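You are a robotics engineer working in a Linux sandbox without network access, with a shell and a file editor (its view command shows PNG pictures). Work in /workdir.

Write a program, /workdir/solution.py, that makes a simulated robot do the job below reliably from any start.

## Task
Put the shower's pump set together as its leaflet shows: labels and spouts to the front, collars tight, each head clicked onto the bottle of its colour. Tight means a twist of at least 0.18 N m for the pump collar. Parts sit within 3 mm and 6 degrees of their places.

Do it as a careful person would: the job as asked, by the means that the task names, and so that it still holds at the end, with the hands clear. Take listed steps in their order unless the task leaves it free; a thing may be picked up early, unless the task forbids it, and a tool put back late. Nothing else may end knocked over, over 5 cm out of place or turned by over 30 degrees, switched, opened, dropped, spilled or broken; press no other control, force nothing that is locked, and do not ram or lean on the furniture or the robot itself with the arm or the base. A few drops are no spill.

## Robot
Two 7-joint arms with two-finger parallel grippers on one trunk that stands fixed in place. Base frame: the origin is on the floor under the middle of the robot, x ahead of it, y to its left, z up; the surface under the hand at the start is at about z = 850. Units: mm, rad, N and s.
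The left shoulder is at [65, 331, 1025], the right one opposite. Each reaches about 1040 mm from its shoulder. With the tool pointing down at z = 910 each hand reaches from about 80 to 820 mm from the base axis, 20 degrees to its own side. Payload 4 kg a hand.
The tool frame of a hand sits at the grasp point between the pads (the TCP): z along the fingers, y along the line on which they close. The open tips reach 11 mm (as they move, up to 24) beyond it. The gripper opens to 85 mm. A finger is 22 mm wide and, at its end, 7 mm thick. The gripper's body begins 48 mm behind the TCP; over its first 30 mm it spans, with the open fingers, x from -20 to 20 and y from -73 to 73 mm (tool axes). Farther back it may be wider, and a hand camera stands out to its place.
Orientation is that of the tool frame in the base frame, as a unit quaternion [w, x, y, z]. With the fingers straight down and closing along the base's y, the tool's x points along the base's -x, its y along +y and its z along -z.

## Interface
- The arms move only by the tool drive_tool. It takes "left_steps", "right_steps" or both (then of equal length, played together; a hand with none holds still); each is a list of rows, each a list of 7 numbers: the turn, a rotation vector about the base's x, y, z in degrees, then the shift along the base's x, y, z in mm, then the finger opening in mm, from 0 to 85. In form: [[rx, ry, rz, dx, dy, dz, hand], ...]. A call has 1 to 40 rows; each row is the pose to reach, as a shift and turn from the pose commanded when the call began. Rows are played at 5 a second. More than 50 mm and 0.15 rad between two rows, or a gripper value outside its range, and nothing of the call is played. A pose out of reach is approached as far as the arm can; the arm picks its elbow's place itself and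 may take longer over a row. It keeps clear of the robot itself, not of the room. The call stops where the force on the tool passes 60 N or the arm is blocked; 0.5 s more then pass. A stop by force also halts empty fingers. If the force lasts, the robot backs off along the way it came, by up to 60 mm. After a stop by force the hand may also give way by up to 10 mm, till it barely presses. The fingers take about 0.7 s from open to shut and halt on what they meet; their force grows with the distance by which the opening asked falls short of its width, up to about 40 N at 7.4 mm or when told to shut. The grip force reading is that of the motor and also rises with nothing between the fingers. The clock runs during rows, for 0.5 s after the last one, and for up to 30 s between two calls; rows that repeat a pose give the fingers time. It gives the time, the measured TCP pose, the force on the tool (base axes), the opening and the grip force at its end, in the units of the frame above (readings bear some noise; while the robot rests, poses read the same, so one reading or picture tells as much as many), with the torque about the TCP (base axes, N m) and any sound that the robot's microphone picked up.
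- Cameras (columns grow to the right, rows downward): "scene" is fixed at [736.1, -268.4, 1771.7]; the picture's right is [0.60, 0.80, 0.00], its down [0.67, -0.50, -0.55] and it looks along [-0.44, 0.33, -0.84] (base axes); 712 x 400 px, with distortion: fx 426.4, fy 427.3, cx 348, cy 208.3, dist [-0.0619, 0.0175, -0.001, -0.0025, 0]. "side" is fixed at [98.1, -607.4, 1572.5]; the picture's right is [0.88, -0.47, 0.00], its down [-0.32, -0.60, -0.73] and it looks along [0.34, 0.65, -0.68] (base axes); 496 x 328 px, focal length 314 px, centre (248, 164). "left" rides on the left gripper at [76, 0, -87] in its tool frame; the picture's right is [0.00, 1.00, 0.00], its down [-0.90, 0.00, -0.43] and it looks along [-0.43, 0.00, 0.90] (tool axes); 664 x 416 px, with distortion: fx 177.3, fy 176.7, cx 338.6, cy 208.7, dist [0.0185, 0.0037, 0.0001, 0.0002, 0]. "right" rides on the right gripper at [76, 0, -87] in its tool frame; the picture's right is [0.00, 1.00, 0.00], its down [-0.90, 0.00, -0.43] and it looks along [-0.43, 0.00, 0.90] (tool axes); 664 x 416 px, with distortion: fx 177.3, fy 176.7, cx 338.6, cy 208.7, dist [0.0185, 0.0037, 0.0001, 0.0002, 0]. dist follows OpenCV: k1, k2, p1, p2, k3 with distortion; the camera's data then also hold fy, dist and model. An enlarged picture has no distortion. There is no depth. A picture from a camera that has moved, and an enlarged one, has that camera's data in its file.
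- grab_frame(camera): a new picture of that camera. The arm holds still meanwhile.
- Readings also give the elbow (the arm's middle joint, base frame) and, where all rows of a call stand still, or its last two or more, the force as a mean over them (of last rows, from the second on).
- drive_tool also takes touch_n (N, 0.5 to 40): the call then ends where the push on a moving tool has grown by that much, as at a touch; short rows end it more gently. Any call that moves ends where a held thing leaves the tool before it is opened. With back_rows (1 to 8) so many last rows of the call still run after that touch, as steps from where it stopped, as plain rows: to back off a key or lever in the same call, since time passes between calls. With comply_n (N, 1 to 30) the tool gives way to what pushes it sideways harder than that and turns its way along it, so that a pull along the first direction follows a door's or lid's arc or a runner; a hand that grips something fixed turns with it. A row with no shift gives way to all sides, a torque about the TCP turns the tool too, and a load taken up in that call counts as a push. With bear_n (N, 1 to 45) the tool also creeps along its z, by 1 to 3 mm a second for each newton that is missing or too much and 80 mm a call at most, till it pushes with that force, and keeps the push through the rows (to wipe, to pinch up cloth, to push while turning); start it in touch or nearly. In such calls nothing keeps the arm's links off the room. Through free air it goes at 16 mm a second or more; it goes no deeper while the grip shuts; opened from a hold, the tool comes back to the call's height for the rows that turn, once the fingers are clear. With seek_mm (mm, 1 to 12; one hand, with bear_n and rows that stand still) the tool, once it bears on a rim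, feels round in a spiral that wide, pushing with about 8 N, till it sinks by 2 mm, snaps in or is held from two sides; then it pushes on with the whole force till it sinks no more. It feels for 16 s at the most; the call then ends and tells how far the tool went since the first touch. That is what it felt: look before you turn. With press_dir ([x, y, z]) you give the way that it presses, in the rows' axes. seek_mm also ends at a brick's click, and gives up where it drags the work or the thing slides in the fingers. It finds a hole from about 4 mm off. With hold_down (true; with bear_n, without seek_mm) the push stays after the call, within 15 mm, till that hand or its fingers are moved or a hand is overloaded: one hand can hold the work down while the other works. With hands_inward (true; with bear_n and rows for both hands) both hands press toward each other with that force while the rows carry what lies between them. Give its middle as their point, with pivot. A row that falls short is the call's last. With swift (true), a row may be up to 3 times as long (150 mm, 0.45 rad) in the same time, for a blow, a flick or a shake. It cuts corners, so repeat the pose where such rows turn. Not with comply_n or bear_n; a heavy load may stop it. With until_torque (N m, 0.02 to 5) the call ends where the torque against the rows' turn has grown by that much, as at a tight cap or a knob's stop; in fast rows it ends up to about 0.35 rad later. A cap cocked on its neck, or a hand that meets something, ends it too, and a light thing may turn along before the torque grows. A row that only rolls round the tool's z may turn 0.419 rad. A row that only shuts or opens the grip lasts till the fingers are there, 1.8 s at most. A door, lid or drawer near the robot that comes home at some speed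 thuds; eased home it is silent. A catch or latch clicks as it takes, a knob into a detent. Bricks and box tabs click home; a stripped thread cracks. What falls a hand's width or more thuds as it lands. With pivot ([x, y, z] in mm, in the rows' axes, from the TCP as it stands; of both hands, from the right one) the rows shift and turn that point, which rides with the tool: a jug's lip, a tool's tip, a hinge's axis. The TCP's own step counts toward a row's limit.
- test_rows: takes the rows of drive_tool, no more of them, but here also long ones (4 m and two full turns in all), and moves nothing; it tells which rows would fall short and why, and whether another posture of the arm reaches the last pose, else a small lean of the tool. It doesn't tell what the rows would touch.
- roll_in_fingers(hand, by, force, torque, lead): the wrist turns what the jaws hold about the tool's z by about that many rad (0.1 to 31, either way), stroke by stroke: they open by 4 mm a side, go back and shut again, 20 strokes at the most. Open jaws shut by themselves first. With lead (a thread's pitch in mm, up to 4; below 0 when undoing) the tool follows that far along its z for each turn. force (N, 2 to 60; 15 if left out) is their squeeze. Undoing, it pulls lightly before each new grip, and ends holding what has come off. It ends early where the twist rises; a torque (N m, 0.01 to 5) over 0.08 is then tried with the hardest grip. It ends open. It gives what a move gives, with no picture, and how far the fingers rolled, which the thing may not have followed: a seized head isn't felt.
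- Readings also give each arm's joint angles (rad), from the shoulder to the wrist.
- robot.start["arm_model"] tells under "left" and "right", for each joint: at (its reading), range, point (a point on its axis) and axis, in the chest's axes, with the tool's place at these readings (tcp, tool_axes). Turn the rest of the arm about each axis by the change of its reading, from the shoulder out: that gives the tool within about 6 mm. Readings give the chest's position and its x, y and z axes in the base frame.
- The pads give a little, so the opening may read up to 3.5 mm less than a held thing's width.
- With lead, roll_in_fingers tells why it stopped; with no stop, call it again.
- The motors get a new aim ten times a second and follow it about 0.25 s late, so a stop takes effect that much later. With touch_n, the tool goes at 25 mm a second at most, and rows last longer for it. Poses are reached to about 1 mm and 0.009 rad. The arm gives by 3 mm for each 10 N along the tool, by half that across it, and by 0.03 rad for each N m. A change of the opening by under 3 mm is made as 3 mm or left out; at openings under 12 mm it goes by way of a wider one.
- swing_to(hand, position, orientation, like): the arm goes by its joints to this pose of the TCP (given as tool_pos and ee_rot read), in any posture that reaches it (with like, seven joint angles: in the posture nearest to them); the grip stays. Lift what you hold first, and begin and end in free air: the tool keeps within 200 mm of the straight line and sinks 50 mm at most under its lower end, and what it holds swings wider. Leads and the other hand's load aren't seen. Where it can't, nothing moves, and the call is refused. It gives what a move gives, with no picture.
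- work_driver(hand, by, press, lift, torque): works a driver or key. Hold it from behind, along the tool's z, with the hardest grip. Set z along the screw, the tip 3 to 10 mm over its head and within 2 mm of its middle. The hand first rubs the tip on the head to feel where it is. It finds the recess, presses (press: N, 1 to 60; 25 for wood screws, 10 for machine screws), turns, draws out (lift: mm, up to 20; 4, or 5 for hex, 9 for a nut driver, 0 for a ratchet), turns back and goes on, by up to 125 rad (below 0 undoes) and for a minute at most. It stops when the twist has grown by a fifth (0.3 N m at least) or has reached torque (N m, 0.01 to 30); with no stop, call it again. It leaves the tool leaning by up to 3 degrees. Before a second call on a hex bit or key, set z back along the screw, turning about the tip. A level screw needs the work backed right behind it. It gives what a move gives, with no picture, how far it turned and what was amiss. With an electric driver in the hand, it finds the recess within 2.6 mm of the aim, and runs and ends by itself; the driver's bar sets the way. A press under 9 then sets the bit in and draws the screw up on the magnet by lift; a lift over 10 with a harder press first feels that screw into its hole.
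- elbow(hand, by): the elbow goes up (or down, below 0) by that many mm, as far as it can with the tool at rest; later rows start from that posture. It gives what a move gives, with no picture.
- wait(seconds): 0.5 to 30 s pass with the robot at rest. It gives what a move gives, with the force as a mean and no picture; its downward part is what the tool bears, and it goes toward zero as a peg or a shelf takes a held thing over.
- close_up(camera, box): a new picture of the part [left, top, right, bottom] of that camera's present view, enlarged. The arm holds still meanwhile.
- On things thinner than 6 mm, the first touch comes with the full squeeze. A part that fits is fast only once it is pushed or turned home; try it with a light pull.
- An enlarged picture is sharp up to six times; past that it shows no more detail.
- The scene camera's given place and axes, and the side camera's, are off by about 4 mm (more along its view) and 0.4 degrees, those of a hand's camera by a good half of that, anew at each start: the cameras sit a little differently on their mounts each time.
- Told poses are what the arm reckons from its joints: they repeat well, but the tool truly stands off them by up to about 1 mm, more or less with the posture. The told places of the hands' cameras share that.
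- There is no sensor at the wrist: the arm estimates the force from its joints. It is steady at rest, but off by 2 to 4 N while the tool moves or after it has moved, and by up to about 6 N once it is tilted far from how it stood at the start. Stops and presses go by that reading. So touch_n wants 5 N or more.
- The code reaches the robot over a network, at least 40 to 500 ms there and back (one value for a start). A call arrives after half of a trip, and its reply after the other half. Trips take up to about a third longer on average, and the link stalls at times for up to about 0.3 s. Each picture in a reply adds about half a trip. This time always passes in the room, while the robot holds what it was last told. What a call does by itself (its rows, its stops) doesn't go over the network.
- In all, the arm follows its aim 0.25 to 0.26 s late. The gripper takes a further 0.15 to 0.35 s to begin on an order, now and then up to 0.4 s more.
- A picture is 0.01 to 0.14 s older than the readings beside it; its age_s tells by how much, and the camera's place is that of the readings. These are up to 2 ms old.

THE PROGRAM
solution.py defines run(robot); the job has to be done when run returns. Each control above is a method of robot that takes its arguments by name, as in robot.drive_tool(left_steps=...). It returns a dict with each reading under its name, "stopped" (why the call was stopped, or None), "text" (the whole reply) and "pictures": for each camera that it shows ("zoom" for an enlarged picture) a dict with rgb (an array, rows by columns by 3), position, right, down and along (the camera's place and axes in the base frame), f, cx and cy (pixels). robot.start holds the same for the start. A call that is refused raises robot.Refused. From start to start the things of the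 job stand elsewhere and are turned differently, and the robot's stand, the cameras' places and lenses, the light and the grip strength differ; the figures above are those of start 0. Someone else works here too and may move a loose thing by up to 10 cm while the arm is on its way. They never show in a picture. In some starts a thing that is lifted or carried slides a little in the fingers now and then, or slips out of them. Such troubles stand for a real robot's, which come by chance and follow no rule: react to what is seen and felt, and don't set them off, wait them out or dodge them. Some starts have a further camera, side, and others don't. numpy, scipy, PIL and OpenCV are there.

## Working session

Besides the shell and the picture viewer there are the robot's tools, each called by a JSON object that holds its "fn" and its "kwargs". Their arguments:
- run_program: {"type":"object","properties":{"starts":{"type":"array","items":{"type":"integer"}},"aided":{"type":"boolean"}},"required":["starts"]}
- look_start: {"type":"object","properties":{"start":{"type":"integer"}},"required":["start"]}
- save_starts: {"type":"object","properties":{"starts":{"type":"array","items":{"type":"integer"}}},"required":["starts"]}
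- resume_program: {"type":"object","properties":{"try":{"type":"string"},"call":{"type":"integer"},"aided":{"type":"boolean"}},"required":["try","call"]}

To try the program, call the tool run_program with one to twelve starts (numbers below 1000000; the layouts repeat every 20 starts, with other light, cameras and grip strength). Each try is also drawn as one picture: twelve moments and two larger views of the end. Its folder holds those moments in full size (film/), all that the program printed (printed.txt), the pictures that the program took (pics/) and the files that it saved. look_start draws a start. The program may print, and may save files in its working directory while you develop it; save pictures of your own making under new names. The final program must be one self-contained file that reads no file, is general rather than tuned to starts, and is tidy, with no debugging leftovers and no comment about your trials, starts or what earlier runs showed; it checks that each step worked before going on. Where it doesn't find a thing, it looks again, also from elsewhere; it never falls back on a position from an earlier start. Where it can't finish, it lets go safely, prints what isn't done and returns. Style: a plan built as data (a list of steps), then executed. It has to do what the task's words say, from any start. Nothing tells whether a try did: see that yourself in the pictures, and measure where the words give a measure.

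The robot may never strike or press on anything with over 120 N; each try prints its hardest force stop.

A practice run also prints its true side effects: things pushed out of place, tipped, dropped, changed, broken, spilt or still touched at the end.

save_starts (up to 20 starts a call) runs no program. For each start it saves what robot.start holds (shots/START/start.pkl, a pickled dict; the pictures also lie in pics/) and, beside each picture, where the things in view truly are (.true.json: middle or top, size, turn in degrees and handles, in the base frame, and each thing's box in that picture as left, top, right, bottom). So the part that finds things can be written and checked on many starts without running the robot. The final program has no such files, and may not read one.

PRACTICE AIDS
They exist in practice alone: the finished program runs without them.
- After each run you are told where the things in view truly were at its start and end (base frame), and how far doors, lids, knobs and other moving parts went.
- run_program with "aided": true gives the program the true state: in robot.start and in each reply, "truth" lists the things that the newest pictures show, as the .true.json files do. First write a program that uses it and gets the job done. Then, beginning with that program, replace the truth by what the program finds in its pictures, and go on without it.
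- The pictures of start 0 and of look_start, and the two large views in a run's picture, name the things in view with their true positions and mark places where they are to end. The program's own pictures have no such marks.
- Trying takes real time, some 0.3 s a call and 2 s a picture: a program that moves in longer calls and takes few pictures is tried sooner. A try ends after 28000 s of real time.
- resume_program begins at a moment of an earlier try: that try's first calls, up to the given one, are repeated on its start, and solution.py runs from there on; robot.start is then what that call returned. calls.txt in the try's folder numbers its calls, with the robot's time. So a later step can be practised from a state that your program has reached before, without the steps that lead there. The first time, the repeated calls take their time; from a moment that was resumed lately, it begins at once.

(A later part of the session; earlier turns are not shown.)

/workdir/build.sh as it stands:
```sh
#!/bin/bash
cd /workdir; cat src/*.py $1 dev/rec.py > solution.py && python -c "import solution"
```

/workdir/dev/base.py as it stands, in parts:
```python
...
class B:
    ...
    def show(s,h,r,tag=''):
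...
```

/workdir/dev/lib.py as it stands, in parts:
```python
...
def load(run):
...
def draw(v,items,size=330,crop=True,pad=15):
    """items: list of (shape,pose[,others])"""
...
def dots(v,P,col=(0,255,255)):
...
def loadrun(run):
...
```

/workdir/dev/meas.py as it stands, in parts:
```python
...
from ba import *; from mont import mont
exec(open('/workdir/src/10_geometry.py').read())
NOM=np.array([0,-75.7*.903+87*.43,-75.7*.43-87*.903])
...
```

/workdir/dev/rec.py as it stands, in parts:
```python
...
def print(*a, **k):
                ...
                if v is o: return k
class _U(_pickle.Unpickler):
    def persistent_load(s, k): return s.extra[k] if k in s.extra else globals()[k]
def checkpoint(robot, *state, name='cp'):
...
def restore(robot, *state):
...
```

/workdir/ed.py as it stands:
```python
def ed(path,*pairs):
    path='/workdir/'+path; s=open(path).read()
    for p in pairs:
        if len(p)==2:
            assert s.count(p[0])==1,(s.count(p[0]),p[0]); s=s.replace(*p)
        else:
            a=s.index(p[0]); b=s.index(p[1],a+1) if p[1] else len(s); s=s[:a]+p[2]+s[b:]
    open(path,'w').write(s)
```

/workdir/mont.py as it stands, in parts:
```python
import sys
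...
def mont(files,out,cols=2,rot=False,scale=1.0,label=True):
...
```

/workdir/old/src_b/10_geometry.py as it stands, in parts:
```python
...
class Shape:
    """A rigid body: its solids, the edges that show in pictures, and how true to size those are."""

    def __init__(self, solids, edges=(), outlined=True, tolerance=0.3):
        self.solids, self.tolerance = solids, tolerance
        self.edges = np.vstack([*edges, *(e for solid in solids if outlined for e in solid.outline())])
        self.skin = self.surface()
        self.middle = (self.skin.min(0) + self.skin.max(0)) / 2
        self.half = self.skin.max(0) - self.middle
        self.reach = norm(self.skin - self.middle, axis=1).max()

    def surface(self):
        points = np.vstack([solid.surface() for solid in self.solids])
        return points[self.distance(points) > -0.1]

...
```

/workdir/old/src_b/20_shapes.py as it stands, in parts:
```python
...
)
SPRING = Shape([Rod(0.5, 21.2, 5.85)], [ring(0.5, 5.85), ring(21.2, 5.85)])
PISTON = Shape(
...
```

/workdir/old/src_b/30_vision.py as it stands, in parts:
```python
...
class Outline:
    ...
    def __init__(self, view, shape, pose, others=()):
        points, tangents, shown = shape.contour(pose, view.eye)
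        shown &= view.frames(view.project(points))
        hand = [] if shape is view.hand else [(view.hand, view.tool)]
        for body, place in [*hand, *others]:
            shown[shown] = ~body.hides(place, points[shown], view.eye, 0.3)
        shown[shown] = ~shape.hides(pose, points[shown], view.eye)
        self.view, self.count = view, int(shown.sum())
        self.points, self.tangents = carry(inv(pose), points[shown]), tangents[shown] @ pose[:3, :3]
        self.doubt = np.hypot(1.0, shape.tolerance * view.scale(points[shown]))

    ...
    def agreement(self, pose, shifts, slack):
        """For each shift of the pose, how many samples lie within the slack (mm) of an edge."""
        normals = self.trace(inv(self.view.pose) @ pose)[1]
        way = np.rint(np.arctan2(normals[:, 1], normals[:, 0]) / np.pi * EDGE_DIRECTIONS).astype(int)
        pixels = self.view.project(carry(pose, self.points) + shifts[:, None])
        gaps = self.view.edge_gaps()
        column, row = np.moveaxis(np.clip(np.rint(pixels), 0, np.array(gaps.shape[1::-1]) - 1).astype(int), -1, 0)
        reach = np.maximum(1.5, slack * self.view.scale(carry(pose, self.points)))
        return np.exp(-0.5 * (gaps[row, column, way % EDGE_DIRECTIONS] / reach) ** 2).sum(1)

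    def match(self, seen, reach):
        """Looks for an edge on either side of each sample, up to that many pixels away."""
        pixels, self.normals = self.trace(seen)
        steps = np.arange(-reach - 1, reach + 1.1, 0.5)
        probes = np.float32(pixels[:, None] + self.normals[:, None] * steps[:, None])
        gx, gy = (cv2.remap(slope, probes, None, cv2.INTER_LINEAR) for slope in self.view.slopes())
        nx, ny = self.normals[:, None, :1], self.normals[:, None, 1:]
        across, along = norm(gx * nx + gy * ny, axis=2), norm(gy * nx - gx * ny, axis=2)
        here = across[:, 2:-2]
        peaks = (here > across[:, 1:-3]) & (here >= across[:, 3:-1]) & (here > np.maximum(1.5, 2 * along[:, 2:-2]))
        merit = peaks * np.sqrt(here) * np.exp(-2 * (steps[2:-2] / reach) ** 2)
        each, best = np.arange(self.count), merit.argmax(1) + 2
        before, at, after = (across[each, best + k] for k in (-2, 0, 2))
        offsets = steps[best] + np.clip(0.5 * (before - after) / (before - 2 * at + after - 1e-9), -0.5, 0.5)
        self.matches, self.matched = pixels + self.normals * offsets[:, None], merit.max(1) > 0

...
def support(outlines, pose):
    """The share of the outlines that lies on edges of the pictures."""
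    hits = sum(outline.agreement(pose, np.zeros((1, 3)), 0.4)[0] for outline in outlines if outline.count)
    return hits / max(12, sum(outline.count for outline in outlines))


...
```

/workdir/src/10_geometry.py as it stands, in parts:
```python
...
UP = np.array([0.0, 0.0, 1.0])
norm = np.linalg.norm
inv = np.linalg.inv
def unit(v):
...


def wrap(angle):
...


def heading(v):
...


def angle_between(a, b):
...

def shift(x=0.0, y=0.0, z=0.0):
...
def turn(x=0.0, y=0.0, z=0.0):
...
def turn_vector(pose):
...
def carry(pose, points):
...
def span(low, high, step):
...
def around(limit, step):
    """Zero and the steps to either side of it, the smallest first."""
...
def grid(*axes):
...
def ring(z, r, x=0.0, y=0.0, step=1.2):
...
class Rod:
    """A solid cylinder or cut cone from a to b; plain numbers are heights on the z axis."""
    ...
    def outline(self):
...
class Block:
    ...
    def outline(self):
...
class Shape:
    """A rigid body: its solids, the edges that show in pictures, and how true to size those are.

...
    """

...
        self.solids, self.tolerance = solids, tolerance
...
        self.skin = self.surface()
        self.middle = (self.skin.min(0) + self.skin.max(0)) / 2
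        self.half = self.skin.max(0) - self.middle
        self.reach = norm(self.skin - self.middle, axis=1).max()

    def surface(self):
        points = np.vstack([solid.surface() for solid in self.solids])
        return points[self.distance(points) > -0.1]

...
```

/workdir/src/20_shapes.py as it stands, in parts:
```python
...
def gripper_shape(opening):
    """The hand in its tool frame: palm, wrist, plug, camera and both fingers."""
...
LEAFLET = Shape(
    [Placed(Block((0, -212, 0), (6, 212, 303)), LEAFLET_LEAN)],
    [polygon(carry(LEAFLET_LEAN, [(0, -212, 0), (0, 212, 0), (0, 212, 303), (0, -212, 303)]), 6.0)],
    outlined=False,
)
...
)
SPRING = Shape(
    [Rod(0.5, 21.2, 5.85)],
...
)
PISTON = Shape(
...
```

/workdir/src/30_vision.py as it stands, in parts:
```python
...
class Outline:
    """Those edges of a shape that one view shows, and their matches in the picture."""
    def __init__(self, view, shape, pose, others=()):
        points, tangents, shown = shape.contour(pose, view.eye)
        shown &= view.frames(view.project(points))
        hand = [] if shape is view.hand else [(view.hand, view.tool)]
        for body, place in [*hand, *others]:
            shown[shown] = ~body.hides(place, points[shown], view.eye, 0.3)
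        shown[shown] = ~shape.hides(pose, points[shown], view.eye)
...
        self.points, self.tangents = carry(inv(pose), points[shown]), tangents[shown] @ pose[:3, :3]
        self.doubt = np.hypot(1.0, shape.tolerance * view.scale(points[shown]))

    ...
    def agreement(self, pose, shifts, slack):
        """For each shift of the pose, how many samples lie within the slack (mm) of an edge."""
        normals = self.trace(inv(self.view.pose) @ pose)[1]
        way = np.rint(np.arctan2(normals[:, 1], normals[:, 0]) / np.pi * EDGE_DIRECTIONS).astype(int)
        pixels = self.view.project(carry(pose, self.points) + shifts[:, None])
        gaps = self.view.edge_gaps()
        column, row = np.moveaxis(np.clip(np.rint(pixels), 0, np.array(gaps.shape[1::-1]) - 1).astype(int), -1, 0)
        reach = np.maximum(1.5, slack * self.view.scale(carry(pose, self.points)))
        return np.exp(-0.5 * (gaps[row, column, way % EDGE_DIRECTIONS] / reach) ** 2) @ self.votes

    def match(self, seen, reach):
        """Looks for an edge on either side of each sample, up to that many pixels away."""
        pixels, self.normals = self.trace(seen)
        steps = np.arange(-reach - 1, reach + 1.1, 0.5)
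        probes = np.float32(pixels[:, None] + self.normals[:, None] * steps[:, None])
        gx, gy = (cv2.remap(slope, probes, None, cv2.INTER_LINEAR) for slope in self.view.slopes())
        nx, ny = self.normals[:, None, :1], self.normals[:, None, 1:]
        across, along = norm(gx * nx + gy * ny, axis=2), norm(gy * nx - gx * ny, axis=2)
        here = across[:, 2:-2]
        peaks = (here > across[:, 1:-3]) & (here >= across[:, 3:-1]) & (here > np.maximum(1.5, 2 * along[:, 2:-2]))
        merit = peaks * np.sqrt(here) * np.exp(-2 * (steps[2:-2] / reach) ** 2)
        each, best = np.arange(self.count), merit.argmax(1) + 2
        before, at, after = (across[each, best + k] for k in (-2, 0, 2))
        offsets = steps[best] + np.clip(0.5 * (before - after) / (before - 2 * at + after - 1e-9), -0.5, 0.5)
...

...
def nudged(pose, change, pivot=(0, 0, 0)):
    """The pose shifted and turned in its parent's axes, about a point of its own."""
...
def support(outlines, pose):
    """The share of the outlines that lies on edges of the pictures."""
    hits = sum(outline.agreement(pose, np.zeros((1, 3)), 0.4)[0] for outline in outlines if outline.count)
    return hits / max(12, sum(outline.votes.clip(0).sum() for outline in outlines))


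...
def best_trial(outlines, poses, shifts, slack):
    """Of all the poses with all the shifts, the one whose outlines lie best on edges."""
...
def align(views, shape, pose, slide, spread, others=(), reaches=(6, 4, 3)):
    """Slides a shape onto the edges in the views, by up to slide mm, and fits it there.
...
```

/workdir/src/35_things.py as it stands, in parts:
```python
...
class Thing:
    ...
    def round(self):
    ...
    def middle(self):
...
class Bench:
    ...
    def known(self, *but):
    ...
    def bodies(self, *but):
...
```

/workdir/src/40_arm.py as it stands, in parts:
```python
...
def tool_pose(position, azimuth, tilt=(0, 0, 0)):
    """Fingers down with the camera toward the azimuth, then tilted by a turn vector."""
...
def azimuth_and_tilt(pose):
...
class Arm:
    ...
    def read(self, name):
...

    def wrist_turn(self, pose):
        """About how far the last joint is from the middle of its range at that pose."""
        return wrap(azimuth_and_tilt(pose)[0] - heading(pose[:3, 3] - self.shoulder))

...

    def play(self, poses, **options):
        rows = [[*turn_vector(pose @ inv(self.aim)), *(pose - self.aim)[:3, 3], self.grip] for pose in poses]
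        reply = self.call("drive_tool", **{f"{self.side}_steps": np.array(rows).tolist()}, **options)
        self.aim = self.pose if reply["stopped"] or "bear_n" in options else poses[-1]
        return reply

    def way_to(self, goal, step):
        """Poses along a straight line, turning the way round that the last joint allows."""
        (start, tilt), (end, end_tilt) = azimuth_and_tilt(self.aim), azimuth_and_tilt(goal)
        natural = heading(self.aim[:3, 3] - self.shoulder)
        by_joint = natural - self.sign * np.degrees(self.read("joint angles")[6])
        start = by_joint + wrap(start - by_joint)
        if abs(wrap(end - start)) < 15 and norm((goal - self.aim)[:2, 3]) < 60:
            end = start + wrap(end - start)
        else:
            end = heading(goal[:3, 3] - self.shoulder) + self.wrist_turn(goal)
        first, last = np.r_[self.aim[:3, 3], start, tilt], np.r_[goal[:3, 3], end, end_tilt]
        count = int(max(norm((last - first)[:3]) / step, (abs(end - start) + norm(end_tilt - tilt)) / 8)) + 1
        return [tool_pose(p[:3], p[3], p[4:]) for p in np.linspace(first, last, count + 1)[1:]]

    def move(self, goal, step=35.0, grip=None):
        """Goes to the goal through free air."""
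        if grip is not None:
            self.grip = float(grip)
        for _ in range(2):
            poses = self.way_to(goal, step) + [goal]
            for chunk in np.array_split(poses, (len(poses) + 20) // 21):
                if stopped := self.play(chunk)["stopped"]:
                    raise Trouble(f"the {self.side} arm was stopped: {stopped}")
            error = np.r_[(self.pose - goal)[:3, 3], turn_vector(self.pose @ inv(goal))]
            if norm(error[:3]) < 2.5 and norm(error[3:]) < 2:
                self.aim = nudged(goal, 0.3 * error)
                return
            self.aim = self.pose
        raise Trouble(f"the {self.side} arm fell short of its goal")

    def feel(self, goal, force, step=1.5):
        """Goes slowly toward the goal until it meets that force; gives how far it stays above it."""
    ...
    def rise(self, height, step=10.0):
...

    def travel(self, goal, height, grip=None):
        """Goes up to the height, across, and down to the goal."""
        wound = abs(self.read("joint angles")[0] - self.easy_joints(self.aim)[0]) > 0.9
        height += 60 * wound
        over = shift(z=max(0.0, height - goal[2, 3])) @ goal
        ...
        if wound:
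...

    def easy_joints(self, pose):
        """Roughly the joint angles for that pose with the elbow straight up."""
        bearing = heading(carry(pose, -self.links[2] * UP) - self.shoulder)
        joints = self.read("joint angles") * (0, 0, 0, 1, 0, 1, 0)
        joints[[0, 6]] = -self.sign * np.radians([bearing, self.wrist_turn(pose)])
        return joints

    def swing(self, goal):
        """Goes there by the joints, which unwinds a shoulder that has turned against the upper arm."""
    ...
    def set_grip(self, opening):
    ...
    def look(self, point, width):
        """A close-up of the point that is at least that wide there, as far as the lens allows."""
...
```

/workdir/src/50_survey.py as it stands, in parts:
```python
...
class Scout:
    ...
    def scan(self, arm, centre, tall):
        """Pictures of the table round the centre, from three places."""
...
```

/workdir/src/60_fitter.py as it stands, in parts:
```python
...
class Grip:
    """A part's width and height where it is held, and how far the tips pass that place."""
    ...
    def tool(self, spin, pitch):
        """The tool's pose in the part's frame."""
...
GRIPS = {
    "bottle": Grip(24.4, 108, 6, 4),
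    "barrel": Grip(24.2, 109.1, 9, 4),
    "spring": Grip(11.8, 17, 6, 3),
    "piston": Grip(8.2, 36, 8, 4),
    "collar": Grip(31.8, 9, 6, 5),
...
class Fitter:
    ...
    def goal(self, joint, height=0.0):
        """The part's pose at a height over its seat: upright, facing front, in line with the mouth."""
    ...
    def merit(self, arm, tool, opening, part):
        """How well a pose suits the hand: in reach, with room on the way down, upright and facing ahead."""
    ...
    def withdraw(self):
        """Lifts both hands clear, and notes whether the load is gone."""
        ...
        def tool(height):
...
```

View /workdir/v/a.png

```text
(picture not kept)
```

```bash
cd /workdir; rm -rf old/src_b; cp -r src old/src_b; python - <<'E'
from ed import ed
ed('src/10_geometry.py',
('''    """A rigid body: its solids, the edges that show in pictures, and how true to size those are."""

    def __init__(self, solids, edges=(), outlined=True, tolerance=0.3):
        self.solids, self.tolerance = solids, tolerance
        self.edges = np.vstack([*edges, *(e for solid in solids if outlined for e in solid.outline())])
''','''    """A rigid body: its solids, the edges that show in pictures, and how true to size those are.

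    Hints are pairs of a vote and an edge that is too vague to fit, or that must not show.
    """

    def __init__(self, solids, edges=(), outlined=True, tolerance=0.3, hints=()):
        self.solids, self.tolerance = solids, tolerance
        edges = [*edges, *(edge for solid in solids if outlined for edge in solid.outline())]
        voted = [*((1.0, edge) for edge in edges), *hints]
        self.edges = np.vstack([edge for _, edge in voted])
        self.votes = np.concatenate([np.full(len(edge), vote) for vote, edge in voted])
'''))
ed('src/20_shapes.py',
('''SPRING = Shape([Rod(0.5, 21.2, 5.85)], [ring(0.5, 5.85), ring(21.2, 5.85)])''',
'''SPRING = Shape(
    [Rod(0.5, 21.2, 5.85)],
    [ring(0.5, 5.85), ring(21.2, 5.85, step=0.6), ring(21.2, 4.85, step=0.6)],
    hints=[(-0.7, ring(z, 5.5, step=0.6)) for z in (-2.5, 24.2)] + [(0.5, ring(z, 5.85)) for z in span(3, 19, 2)],
)'''))
ed('src/30_vision.py',
("self.view, self.count = view, int(shown.sum())","self.view, self.count, self.votes = view, int(shown.sum()), shape.votes[shown]"),
("/ reach) ** 2).sum(1)","/ reach) ** 2) @ self.votes"),
("self.matches, self.matched = pixels + self.normals * offsets[:, None], merit.max(1) > 0","self.matches = pixels + self.normals * offsets[:, None]\n        self.matched = (merit.max(1) > 0) & (self.votes == 1)"),
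("max(12, sum(outline.count for outline in outlines))","max(12, sum(outline.votes.clip(0).sum() for outline in outlines))"))
E
cat > dev/s2.py <<'E'
from lib import *
run='/workdir/runs/020_start3'
V,b=loadrun(run)
ims=[]
sp=[p for p in b.parts if p.name=='spring']
for c in (198,229,244,259,263):
    v=V[c]; p=min(sp,key=lambda p:norm(p.middle[:2]-v.tool[:2,3])); out=[]
    for d in ((0,0),(2,0),(-2,1),(1,-2)):
        pose,sh=align([v],SPRING,shift(*d)@p.pose,3,(1,1,.1,.2,.2,0),b.bodies(p)); out.append(np.r_[pose[:2,3],sh])
    print(c,*out); ims.append(draw(v,[(SPRING,pose)],260))
print([(t['name'],t.get('middle')) for t in load(run)[2] if 'spring' in t['name']])
first=None
for c in (205,209,215,218,270,274):
    f,j=_U(open(f'{run}/me{c:04d}.pkl','rb')).load()
    if c in (205,270): first=f.load.hold
    own,watch=V[c-1],V[c]; tool=own.tool; held=tool@first; pinch=UP*17
    O=[Outline(own,SPRING,held,f.bench.bodies()),Outline(watch,SPRING,held,f.bench.bodies()+[(own.hand,own.tool)])]
    swings=[tool@nudged(first,(0,0,0,0,a,0),pinch) for a in around(15,1)]
    slid=best_trial(O,swings,grid(around(7,.7),[0],around(7,.7))@tool[:3,:3].T,.6); d=inv(tool)@slid
    print(c,[round(support([o],held),2) for o in O],[round(support([o],slid),2) for o in O],carry(d,pinch)-carry(first,pinch),turn_vector(d@inv(first)))
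mont(ims,'/workdir/v/a.png',5)
E
sed -i 's/^class _U/class U_/; s/_U(open/U_(open/' dev/lib.py dev/s2.py; rm -f v/*.png; cd dev; python s2.py
```

```text
198 [ 389.39 -291.02    0.79] [ 389.39 -291.02    0.79] [ 389.41 -291.02    0.79] [ 389.39 -291.02    0.79]
229 [ 583.97 -185.4     0.65] [ 584.17 -180.87   -0.01] [ 584.61 -182.91    0.66] [ 583.17 -182.87   -0.  ]
244 [ 584.21 -185.49    0.73] [ 584.17 -181.37   -0.01] [ 584.76 -182.92    0.67] [ 583.17 -187.87   -0.  ]
259 [ 584.   -184.49    0.69] [ 584.17 -185.87   -0.02] [ 585.52 -182.34    0.69] [ 583.17 -183.37   -0.  ]
263 [319.14 -78.65   0.71] [319.15 -78.64   0.71] [319.14 -78.65   0.69] [319.15 -78.65   0.71]
[('pump spring', None), ('pump spring', None), ('pump spring', None)]
205 [np.float64(0.64), np.float64(0.45)] [np.float64(0.65), np.float64(0.55)] [-0.  0. -0.] [-0. -2.  0.]
209 [np.float64(0.63), np.float64(0.42)] [np.float64(0.77), np.float64(0.43)] [-0.7 -0.   1.4] [ 0. 12. -0.]
215 [np.float64(0.65), np.float64(0.49)] [np.float64(0.63), np.float64(0.53)] [-0. -0. -0.] [ 0. -1. -0.]
218 [np.float64(0.68), np.float64(0.35)] [np.float64(0.78), np.float64(0.36)] [-2.1 -0.   2.8] [ 0. 11.  0.]
270 [np.float64(0.57), np.float64(0.48)] [np.float64(0.61), np.float64(0.51)] [ 0.  -0.   0.7] [0. 1. 0.]
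274 [np.float64(0.61), np.float64(0.39)] [np.float64(0.68), np.float64(0.42)] [ 1.4 -0.  -0.7] [ 0. 11. -0.]
```

```bash
cd /workdir/dev; cat > s3.py <<'E'
from lib import *
run='/workdir/runs/020_start3'
V,b=loadrun(run)
sp=[p for p in b.parts if p.name=='spring']
v=V[229]; p=min(sp,key=lambda p:norm(p.middle[:2]-v.tool[:2,3]))
print(p.pose[:3,3],v.eye,Outline(v,SPRING,p.pose).count)
for t in b.known(p):
    n=Outline(v,SPRING,p.pose,[(t.shape,t.pose)]).count
    if n<Outline(v,SPRING,p.pose).count or t.name in('leaflet','tray'): print(t.name,t.pose[:3,3],heading(t.pose[:,0]),n)
for t in load(run)[2]: print(t)
print(json.load(open(glob.glob('/workdir/shots/3/pics/*scene.true.json')[0])).__repr__()[:300])
ks=sorted(V)[:4]
mont([dots(V[k],carry(b.leaflet.pose,LEAFLET.edges[:,:3])) for k in ks],'/workdir/v/b.png',2)
E
python s3.py | cut -c1-200
```

```text
[ 585.17 -182.87  850.22] [ 657.43 -185.03 1011.75] 390
leaflet [ 568.07 -184.08  850.24] 2.769735264327917 28
tray [451.62 383.23 850.24] 0.1385661887391449 390
tray [ 450.39 -210.45  850.24] -0.06472594905343484 390
{'name': 'shower caddy base', 'centre': [447.0, 134.0, 872.0], 'size': [240.0, 120.0, 44.0], 'yaw': -18.0, 'tilt': 0, 'foot_top_z': [850.0, 894.0]}
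{'name': 'pump barrel', 'centre': [450.0, 299.0, 910.0], 'size': [24.0, 23.0, 110.0], 'yaw': -90.0, 'tilt': 1, 'foot_top_z': [855.0, 966.0]}
{'name': 'pump spring', 'centre': [319.0, -79.0, 861.0], 'size': [12.0, 12.0, 22.0], 'yaw': 146.0, 'tilt': 0, 'foot_top_z': [850.0, 872.0]}
{'name': 'pump piston', 'centre': [374.0, -208.0, 877.0], 'size': [12.0, 12.0, 44.0], 'yaw': -23.0, 'tilt': 0, 'foot_top_z': [855.0, 899.0]}
{'name': 'empty shampoo bottle', 'centre': [532.0, 390.0, 912.0], 'size': [52.0, 52.0, 114.0], 'yaw': -90.0, 'tilt': 0, 'foot_top_z': [855.0, 969.0]}
{'name': 'pump barrel', 'centre': [450.0, 361.0, 910.0], 'size': [24.0, 23.0, 110.0], 'yaw': -90.0, 'tilt': 1, 'foot_top_z': [855.0, 966.0]}
{'name': 'pump spring', 'centre': [585.0, -182.0, 861.0], 'size': [12.0, 12.0, 22.0], 'yaw': 23.0, 'tilt': 0, 'foot_top_z': [850.0, 872.0]}
{'name': 'pump piston', 'centre': [401.0, -70.0, 872.0], 'size': [12.0, 12.0, 44.0], 'yaw': -150.0, 'tilt': 0, 'foot_top_z': [850.0, 894.0]}
{'name': 'empty conditioner bottle', 'centre': [532.0, 476.0, 912.0], 'size': [52.0, 52.0, 114.0], 'yaw': -90.0, 'tilt': 0, 'foot_top_z': [855.0, 969.0]}
{'name': 'pump barrel', 'centre': [451.0, 425.0, 910.0], 'size': [24.0, 23.0, 110.0], 'yaw': -90.0, 'tilt': 1, 'foot_top_z': [855.0, 966.0]}
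{'name': 'pump spring', 'centre': [389.0, -291.0, 866.0], 'size': [12.0, 12.0, 22.0], 'yaw': 51.0, 'tilt': 0, 'foot_top_z': [855.0, 877.0]}
{'name': 'pump piston', 'centre': [469.0, -311.0, 877.0], 'size': [12.0, 12.0, 44.0], 'yaw': 33.0, 'tilt': 0, 'foot_top_z': [855.0, 899.0]}
{'name': 'empty body wash bottle', 'centre': [532.0, 304.0, 912.0], 'size': [52.0, 52.0, 114.0], 'yaw': -90.0, 'tilt': 0, 'foot_top_z': [855.0, 969.0]}
{'name': 'refill funnel', 'centre': [320.0, 370.0, 878.0], 'size': [42.0, 42.0, 56.0], 'yaw': -114.0, 'tilt': 0, 'foot_top_z': [850.0, 906.0]}
{'name': 'bottle brush', 'centre': [372.0, 410.0, 908.0], 'size': [20.0, 20.0, 106.0], 'yaw': -90.0, 'tilt': 0, 'foot_top_z': [855.0, 961.0]}
{'name': 'pump collar', 'centre': [464.0, -120.0, 865.0], 'size': [32.0, 32.0, 21.0], 'yaw': -90.0, 'tilt': 0, 'foot_top_z': [855.0, 876.0]}
{'time_s': 0.0, 'things': [{'name': 'shower caddy base', 'centre': [447.0, 134.0, 872.0], 'size': [240.0, 120.0, 44.0], 'yaw': -18.0, 'tilt': 0, 'foot_top_z': [850.0, 894.0], 'box': [343, 168, 436, 25
```

View /workdir/v/b.png

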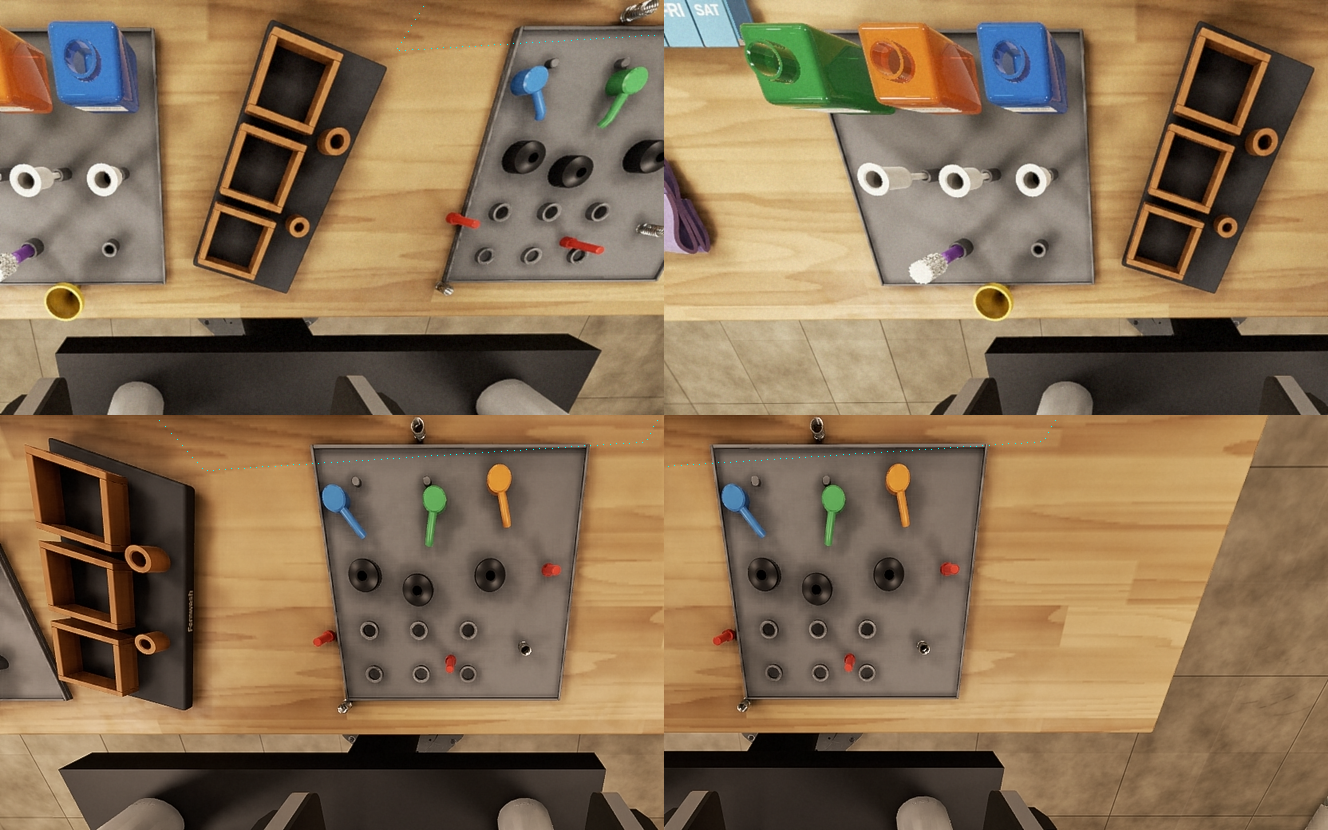

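```bash
cd /workdir; cat > dev/e9.py <<'E'


def run(robot):
    scout, fitter, plan = restore(robot)
    L, R, bench = scout.arms["left"], scout.arms["right"], scout.bench
    bench.leaflet.pose = None
    def test(arm, goal):
        poses = arm.way_to(goal, 40)[::-3][::-1]
        rows = [[*turn_vector(p @ inv(arm.aim)), *(p - arm.aim)[:3, 3], arm.grip] for p in poses]
        r = robot.test_rows(**{f"{arm.side}_steps": np.array(rows).tolist()})
        return r
    M = np.array([430, 0, 1180.0])
    for a in (L, R):
        a.rise(1200 - a.aim[2, 3], 30)
    for a in (L, R):
        a.move(tool_pose(M + (0, a.sign * 150, 20), 0, (-a.sign * 45, 0, 0)), grip=12)
    for az in range(-150, 181, 30):
        print("az", az); r = test(R, tool_pose(M + (0, -40, 0), az, (90, 0, 0)))
    print({k: v for k, v in r.items() if k != "pictures" and k != "truth"}, 1)
    # V: spring axis toward the left hand, 45 degrees up
    P = shift(*M) @ turn(x=-45)
    for name, P, give, take, wg, wt in (
        ("V", shift(*M) @ turn(x=-45), Grip(11.8, -3, 4.5, 3).tool(90, 90), GRIPS["spring"].tool(0, 0), 12, 22),
        ("V2", shift(*M) @ turn(x=-45), Grip(11.8, -3, 4.5, 3).tool(-90, -90), GRIPS["spring"].tool(0, 0), 12, 22),
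        ("F", shift(*M) @ turn(x=-90), Grip(22, 2.5, 2.5, 3).tool(180, 180), Grip(22, 12, 4, 3).tool(0, 0), 22, 32),
    ):
        g, t = P @ give, P @ take
        gap = gripper_shape(wg).gap(g, carry(t, gripper_shape(wt).skin), 20).min()
        print(name, azimuth_and_tilt(g), azimuth_and_tilt(t), "gap", gap)
        if gap < 1: continue
        try:
            R.move(g, grip=wg); L.move(t @ shift(z=-60), grip=wt)
            print("J", R.read("joint angles"), L.read("joint angles"))
            L.look(M, 120); R.look(M, 120)
            test(L, t); L.feel(t, 8, 4); print("REACHED", (inv(t) @ L.pose)[:3, 3], (inv(g) @ R.pose)[:3, 3])
            L.look(M, 120); R.look(M, 120); robot.grab_frame(camera="scene")
            L.move(t @ shift(z=-170))
        except Trouble as e:
            print(f"{name} {e}"); L.move(L.aim @ shift(z=-100))
    for a in (L, R):
        a.move(tool_pose(M + (0, a.sign * 250, 20), 0, (-a.sign * 40, 0, 0)))
    for kinds in (("collar", "green head", "piston", "spring"), ("barrel", "brush", "blue bottle")):
        for kind in kinds:
            joint = next(s.joint for s in plan if s.joint.part == kind)
            try:
                fitter.take(joint); arm = fitter.load.arm
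                arm.rise(95, 25); arm.set_grip(arm.grip + 16); fitter.load = None
                robot.wait(seconds=2)
            except Trouble as e:
                print(f"{kind} {e}"); fitter.withdraw()
        checkpoint(robot, scout, fitter, plan)
        scout.scan(arm, bench.trays[arm.side].middle, arm is L)
    checkpoint(robot, scout, fitter, plan)
E
echo '["020_start3", 57]' > dev/resume.json; ./build.sh dev/e9.py; sed -n '56,59p' runs/020_start3/calls.txt | cut -c1-150; grep "# 57 \|# 58 " runs/020_start3/out.txt | cut -c1-100
```

```text
56 85.4 s close_up
57 85.5 s close_up
58 98.5 s drive_tool
59 100.0 s drive_tool
   # 57 pic left [real 87 cpu 13]
   # 58 drive l  t 98.5 [532.1, 390.6, 1079.9] F [-1.5, 0.1, 0.8] Tz 0.04 op 34.7 0.1 j7 0.939 
```

{"fn": "resume_program", "kwargs": {"try": "020_start3", "call": 57, "aided": true}}

```text
start 3: the program ran to its end; ended at 89 s after 3 calls; force stops 0; side effects: none; picture: runs/021_start3/film.png
truly, at the start (base frame, mm): shower caddy base middle [447.0, 134.0, 872.0], turned -18.0 degrees; pump barrel middle [450.0, 299.0, 910.0], turned -90.0 degrees; pump spring middle [319.0, -79.0, 861.0], turned 146.0 degrees; pump piston middle [374.0, -208.0, 877.0], turned -23.0 degrees; empty shampoo bottle middle [532.0, 390.0, 912.0], turned -90.0 degrees; pump barrel middle [450.0, 361.0, 910.0], turned -90.0 degrees; pump spring middle [585.0, -182.0, 861.0], turned 23.0 degrees; pump piston middle [401.0, -70.0, 872.0], turned -150.0 degrees; empty conditioner bottle middle [532.0, 476.0, 912.0], turned -90.0 degrees; pump barrel middle [451.0, 425.0, 910.0], turned -90.0 degrees; pump spring middle [389.0, -291.0, 866.0], turned 51.0 degrees; pump piston middle [469.0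, -311.0, 877.0], turned 33.0 degrees; empty body wash bottle middle [532.0, 304.0, 912.0], turned -90.0 degrees; refill funnel middle [320.0, 370.0, 878.0], turned -114.0 degrees; bottle brush middle [372.0, 410.0, 908.0], turned -90.0 degrees; pump collar middle [464.0, -120.0, 865.0], turned -90.0 degrees
truly, at the end (base frame, mm): shower caddy base middle [447.0, 134.0, 872.0], turned -18.0 degrees; pump barrel middle [450.0, 299.0, 910.0], turned -90.0 degrees; pump spring middle [319.0, -79.0, 861.0], turned 146.0 degrees; pump piston middle [374.0, -208.0, 877.0], turned -23.0 degrees; empty shampoo bottle middle [532.0, 390.0, 912.0], turned -90.0 degrees; pump barrel middle [450.0, 361.0, 910.0], turned -90.0 degrees; pump spring middle [585.0, -182.0, 861.0], turned 23.0 degrees; pump piston middle [401.0, -70.0, 872.0], turned -150.0 degrees; empty conditioner bottle middle [532.0, 476.0, 912.0], turned -90.0 degrees; pump barrel middle [451.0, 425.0, 910.0], turned -90.0 degrees; pump spring middle [389.0, -291.0, 866.0], turned 51.0 degrees; pump piston middle [469.0, -311.0, 877.0], turned 33.0 degrees; empty body wash bottle middle [532.0, 304.0, 912.0], turned -90.0 degrees; refill funnel middle [320.0, 370.0, 878.0], turned -114.0 degrees; bottle brush middle [372.0, 410.0, 908.0], turned -90.0 degrees; pump collar middle [464.0, -120.0, 865.0], turned -90.0 degrees
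Traceback (most recent call last):
  File "solution.py", line 1706, in run
    try: _run(r)
         ~~~~^^^
  File "solution.py", line 1600, in run
    a.rise(1200 - a.aim[2, 3], 30)
    ~~~~~~^^^^^^^^^^^^^^^^^^^^^^^^
  File "solution.py", line 957, in rise
    self.move(shift(z=height) @ self.aim, step)
    ~~~~~~~~~^^^^^^^^^^^^^^^^^^^^^^^^^^^^^^^^^^
  File "solution.py", line 948, in move
    raise Trouble(f"the {self.side} arm fell short of its goal")
<run_path>.Trouble: the left arm fell short of its goal
```

```bash
cd /workdir; python - <<'E'
from ed import ed
ed('src/40_arm.py',
("    def play(self, poses",'''    def eased(self, pose, foot=(0, 0, 0)):
        """The pose, leaned about a point of the tool frame as far as it takes to be in reach."""
        axis = unit(np.cross(pose[:3, 3] - self.shoulder, UP))
        leaned = (nudged(pose, (0, 0, 0, *(lean * axis)), foot) for lean in around(45, 3))
        return next(filter(self.reaches, leaned), pose)

    def play(self, poses'''),
("    def travel(self","    def easy_joints",'''    def over(self, pose, height, foot):
        return self.eased(shift(z=max(0.0, height - carry(pose, foot)[2])) @ pose, foot)

    def climb(self, height, foot=(0, 0, 0)):
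        """Goes up until the foot, a point of the tool frame, is at that height or above it."""
        if carry(self.aim, foot)[2] < height - 5:
            self.move(self.over(self.aim, height, foot), 25.0)

    def travel(self, goal, height, grip=None, foot=(0, 0, 0)):
        """Goes up to the height, across, and down to the goal."""
        wound = abs(self.read("joint angles")[0] - self.easy_joints(self.aim)[0]) > 0.9
        height += 60 * wound
        over = self.over(goal, height, foot)
        self.climb(height, foot)
        if wound:
            self.swing(over)
        self.move(over, grip=grip)
        if not np.allclose(over, goal):
            self.move(goal, 25.0)

'''))
ed('dev/e9.py',("a.rise(1200 - a.aim[2, 3], 30)","a.climb(1200)"))
E
./build.sh dev/e9.py
```

```text
(no output)
```

{"fn": "resume_program", "kwargs": {"try": "020_start3", "call": 57, "aided": true}}

```text
start 3: the program ran to its end; ended at 142 s after 52 calls; force stops 0; side effects: none; picture: runs/022_start3/film.png
truly, at the start (base frame, mm): shower caddy base middle [447.0, 134.0, 872.0], turned -18.0 degrees; pump barrel middle [450.0, 299.0, 910.0], turned -90.0 degrees; pump spring middle [319.0, -79.0, 861.0], turned 146.0 degrees; pump piston middle [374.0, -208.0, 877.0], turned -23.0 degrees; empty shampoo bottle middle [532.0, 390.0, 912.0], turned -90.0 degrees; pump barrel middle [450.0, 361.0, 910.0], turned -90.0 degrees; pump spring middle [585.0, -182.0, 861.0], turned 23.0 degrees; pump piston middle [401.0, -70.0, 872.0], turned -150.0 degrees; empty conditioner bottle middle [532.0, 476.0, 912.0], turned -90.0 degrees; pump barrel middle [451.0, 425.0, 910.0], turned -90.0 degrees; pump spring middle [389.0, -291.0, 866.0], turned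 51.0 degrees; pump piston middle [469.0, -311.0, 877.0], turned 33.0 degrees; empty body wash bottle middle [532.0, 304.0, 912.0], turned -90.0 degrees; refill funnel middle [320.0, 370.0, 878.0], turned -114.0 degrees; bottle brush middle [372.0, 410.0, 908.0], turned -90.0 degrees; pump collar middle [464.0, -120.0, 865.0], turned -90.0 degrees
truly, at the end (base frame, mm): shower caddy base middle [447.0, 134.0, 872.0], turned -18.0 degrees; pump barrel middle [450.0, 299.0, 910.0], turned -90.0 degrees; pump spring middle [319.0, -79.0, 861.0], turned 146.0 degrees; pump piston middle [374.0, -208.0, 877.0], turned -23.0 degrees; empty shampoo bottle middle [532.0, 390.0, 912.0], turned -90.0 degrees; pump barrel middle [450.0, 361.0, 910.0], turned -90.0 degrees; pump spring middle [585.0, -182.0, 861.0], turned 23.0 degrees; pump piston middle [401.0, -70.0, 872.0], turned -150.0 degrees; empty conditioner bottle middle [532.0, 476.0, 912.0], turned -90.0 degrees; pump barrel middle [451.0, 425.0, 910.0], turned -90.0 degrees; pump spring middle [389.0, -291.0, 866.0], turned 51.0 degrees; pump piston middle [469.0, -311.0, 877.0], turned 33.0 degrees; empty body wash bottle middle [532.0, 304.0, 912.0], turned -90.0 degrees; refill funnel middle [320.0, 370.0, 878.0], turned -114.0 degrees; bottle brush middle [372.0, 410.0, 908.0], turned -90.0 degrees; pump collar middle [464.0, -120.0, 865.0], turned -90.0 degrees
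~~~~~~~~^^^^^^^
  File "solution.py", line 1318, in take
    grasp = self.best_grasp(arm, part, self.goal(joint, joint.release))
                                       ~~~~~~~~~^^^^^^^^^^^^^^^^^^^^^^
  File "solution.py", line 1265, in goal
    base = self.base_of(joint)
  File "solution.py", line 1261, in base_of
    return self.chosen[joint.base] if joint.base else self.bench.caddy
           ~~~~~~~~~~~^^^^^^^^^^^^
KeyError: Joint(part='barrel', base=Joint(part='orange bottle', base=None, seat=(-76, 24, 18), mouth=24, release=0.5, rest=0.0), seat=(0, 0, 6), mouth=46, release=9.5, rest=0.0)
```

```bash
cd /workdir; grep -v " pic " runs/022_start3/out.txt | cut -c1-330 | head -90
```

```text
   # 1 wait r {'seconds': 0.5} t 86.8 [397.2, -186.7, 1080.6] F [0.6, 0.8, 0.2] Tz 0.23 op 85.2 0.1 j7 0.417 
   # 2 drive l  t 88.0 [462.7, 474.7, 1199.8] F [-0.8, -0.7, -0.3] Tz -0.13 op 84.9 0.0 j7 0.199 
   # 3 drive r  t 89.8 [396.8, -186.5, 1200.1] F [-0.3, -0.5, -0.6] Tz -0.18 op 85.2 0.1 j7 0.155 
   # 4 drive l  t 92.6 [430.9, 150.2, 1200.4] F [1.1, 0.6, 1.4] Tz 0.05 op 12.4 0.0 j7 0.044 
   # 5 drive r  t 94.3 [430.2, -150.3, 1200.3] F [-0.6, -0.1, -0.5] Tz -0.15 op 12.1 0.0 j7 0.152 
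az -150
   # 6 test_rows every row is in reach
az -120
   # 7 test_rows every row is in reach
az -90
   # 8 test_rows every row is in reach
az -60
   # 9 test_rows every row is in reach
az -30
   # 10 test_rows every row is in reach
az 0
   # 11 test_rows every row is in reach
az 30
   # 12 test_rows every row is in reach
az 60
   # 13 test_rows every row is in reach
az 90
   # 14 test_rows every row is in reach
az 120
   # 15 test_rows every row is in reach
az 150
   # 16 test_rows every row is in reach
az 180
   # 17 test_rows every row is in reach
{'stopped': None, 'text': 'every row is in reach', 'every row is in reach': ''} 1
V (90.00000000000001, array([45., -0.,  0.])) (0.0, array([-45.,   0.,   0.])) gap 3.2444340700538987
   # 18 drive r  t 98.8 [430.2, -15.8, 1191.5] F [-0.1, -0.9, 1.4] Tz -0.02 op 12.1 0.1 j7 1.461 
   # 19 drive l  t 100.2 [429.7, 66.6, 1247.2] F [3.0, 1.1, 1.5] Tz -0.29 op 22.3 0.1 j7 -0.232 
J [ 0.23  0.17 -0.02  1.5  -0.78  1.33  1.46] [-0.41  0.19 -0.67  1.33 -0.64  1.46 -0.23]
   # 22 test_rows every row is in reach
   # 23 drive l {'touch_n': 8} t 104.5 [430.1, 24.4, 1204.4] F [1.0, 0.3, 2.8] Tz 0.03 op 22.3 0.1 j7 -0.236 
REACHED [0.1  0.   0.39] [-0.11  0.2   0.02]
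   # 27 drive l  t 106.8 [429.7, 144.9, 1324.2] F [-0.1, -1.1, 1.8] Tz 0.09 op 22.3 0.0 j7 -0.269 
V2 (-90.00000000000001, array([45.,  0.,  0.])) (0.0, array([-45.,   0.,   0.])) gap 3.2444340700540124
   # 28 drive r  t 109.8 [430.6, -15.7, 1191.3] F [-0.3, 0.8, 1.3] Tz -0.14 op 12.1 0.0 j7 -0.157 
   # 29 drive r  t 112.9 [430.0, -16.1, 1191.9] F [-0.5, 0.6, 1.0] Tz -0.11 op 12.1 0.1 j7 -1.656 
   # 30 drive l  t 114.5 [430.1, 66.7, 1246.6] F [0.5, -0.6, 2.6] Tz 0.1 op 22.3 0.0 j7 -0.223 
J [ 0.45  0.16  0.24  1.5  -0.82  1.36 -1.66] [-0.38  0.19 -0.63  1.33 -0.65  1.47 -0.22]
   # 33 test_rows every row is in reach
   # 34 drive l {'touch_n': 8} t 118.7 [430.1, 24.6, 1204.7] F [0.6, 0.4, 2.9] Tz 0.09 op 22.3 0.1 j7 -0.239 
REACHED [0.1  0.07 0.04] [ 0.04 -0.1  -0.19]
   # 38 drive l  t 121.1 [430.0, 144.5, 1324.8] F [1.3, -1.0, 1.6] Tz -0.08 op 22.3 0.0 j7 -0.274 
F (1.4033418597069755e-14, array([90.,  0.,  0.])) (0.0, array([-90.,   0.,   0.])) gap 3.6852614119980664
   # 39 drive r  t 125.3 [430.6, -18.6, 1179.4] F [-1.1, 0.8, 0.4] Tz -0.41 op 22.0 0.0 j7 0.838 
   # 40 drive l  t 127.3 [429.8, 91.9, 1180.6] F [3.8, -0.7, 3.3] Tz -0.36 op 32.5 0.0 j7 0.759 
J [ 0.14  0.39  0.17  2.03 -1.59  1.63  0.84] [-0.75  0.53 -0.78  1.98 -1.28  1.34  0.76]
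   # 43 test_rows every row is in reach
   # 44 drive l {'touch_n': 8} t 131.8 [430.0, 32.1, 1179.8] F [3.1, -0.5, 3.4] Tz -0.36 op 32.5 0.0 j7 0.812 
REACHED [ 0.   -0.2  -0.44] [0.5  0.5  0.06]
   # 48 drive l  t 134.1 [429.7, 201.7, 1180.4] F [2.7, -0.2, 3.7] Tz -0.38 op 32.5 0.0 j7 0.703 
   # 49 drive l  t 136.3 [430.5, 249.7, 1200.3] F [0.3, -0.2, 1.8] Tz 0.07 op 32.5 0.0 j7 0.143 
   # 50 drive r  t 138.5 [429.8, -250.4, 1200.7] F [-1.2, 0.4, -0.3] Tz -0.23 op 22.0 0.1 j7 0.305 
   # 51 drive l  t 140.7 [396.9, 453.8, 1099.6] F [0.4, -0.4, 2.0] Tz 0.19 op 32.5 0.0 j7 0.604 
   # 52 drive l  t 141.7 [397.1, 452.6, 1079.7] F [0.7, 0.3, 2.0] Tz 0.13 op 32.5 0.1 j7 0.628 
Traceback (most recent call last):
  File "solution.py", line 1719, in run
    try: _run(r)
         ~~~~^^^
  File "solution.py", line 1645, in run
    fitter.take(joint); arm = fitter.load.arm
    ~~~~~~~~~~~^^^^^^^
  File "solution.py", line 1318, in take
    grasp = self.best_grasp(arm, part, self.goal(joint, joint.release))
                                       ~~~~~~~~~^^^^^^^^^^^^^^^^^^^^^^
  File "solution.py", line 1265, in goal
    base = self.base_of(joint)
  File "solution.py", line 1261, in base_of
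    return self.chosen[joint.base] if joint.base else self.bench.caddy
           ~~~~~~~~~~~^^^^^^^^^^^^
KeyError: Joint(part='barrel', base=Joint(part='orange bottle', base=None, seat=(-76, 24, 18), mouth=24, release=0.5, rest=0.0), seat=(0, 0, 6), mouth=46, release=9.5, rest=0.0)
END [real 63 cpu 1]
```

```bash
cd /workdir; python - <<'E'
from ed import ed
ed('src/40_arm.py',
("    def wrist_turn(self","    def eased(self",'''    def wrist(self, pose):
        """From the shoulder to the wrist at that pose."""
        return carry(pose, -self.links[2] * UP) - self.shoulder

    def forearm(self, pose):
        """The forearm's direction in the tool frame at that pose, with the elbow up."""
        (upper, fore, _), wrist = self.links, self.wrist(pose)
        way, along = unit(wrist), min(upper, (upper**2 - fore**2 + wrist @ wrist) / (2 * norm(wrist)))
        elbow = way * along + unit(UP - way * way[2]) * np.sqrt(upper**2 - along**2)
        return unit(wrist - elbow) @ pose[:3, :3]

    def wrist_turn(self, pose):
        """About how far the last joint is from the middle of its range at that pose."""
        return heading(self.forearm(pose))

    def reaches(self, pose):
        """Whether the arm gets to the pose with its joints well within range."""
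        if not 265 < norm(self.wrist(pose)) < sum(self.links[:2]) - 15:
            return False
        return angle_between(self.forearm(pose), UP) < 112 and abs(self.wrist_turn(pose)) < 135

'''),
("    def way_to(self","    def move(self",'''    def way_to(self, goal, step):
        """Poses along a straight line, turning the way round that the last joint allows."""
        (start, tilt), (end, end_tilt) = azimuth_and_tilt(self.aim), azimuth_and_tilt(goal)

        def way(by):
            first, last = np.r_[self.aim[:3, 3], start, tilt], np.r_[goal[:3, 3], start + by, end_tilt]
            count = int(max(norm((last - first)[:3]) / step, (abs(by) + norm(end_tilt - tilt)) / 8)) + 1
            return [tool_pose(p[:3], p[3], p[4:]) for p in np.linspace(first, last, count + 1)[1:]]

        now, by = -self.sign * np.degrees(self.read("joint angles")[6]), wrap(end - start)
        then = np.unwrap([now, *map(self.wrist_turn, way(by))], period=360)[-1]
        return way(by + wrap(then) - then)

'''),
("bearing = heading(carry(pose, -self.links[2] * UP) - self.shoulder)\n        joints","joints"),
("[bearing, self.wrist_turn","[heading(self.wrist(pose)), self.wrist_turn"))
ed('dev/e9.py',("    def test(arm","    for kinds in","    fitter.goal = lambda *a: shift(430, 0, 980)\n"),
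("        checkpoint(robot, scout, fitter, plan)\n        scout.scan(arm, bench.trays[arm.side].middle, arm is L)\n","        scout.scan(arm, bench.trays[arm.side].middle, arm is L)\n    del fitter.goal\n"))
E
./build.sh dev/e9.py
```

```text
(no output)
```

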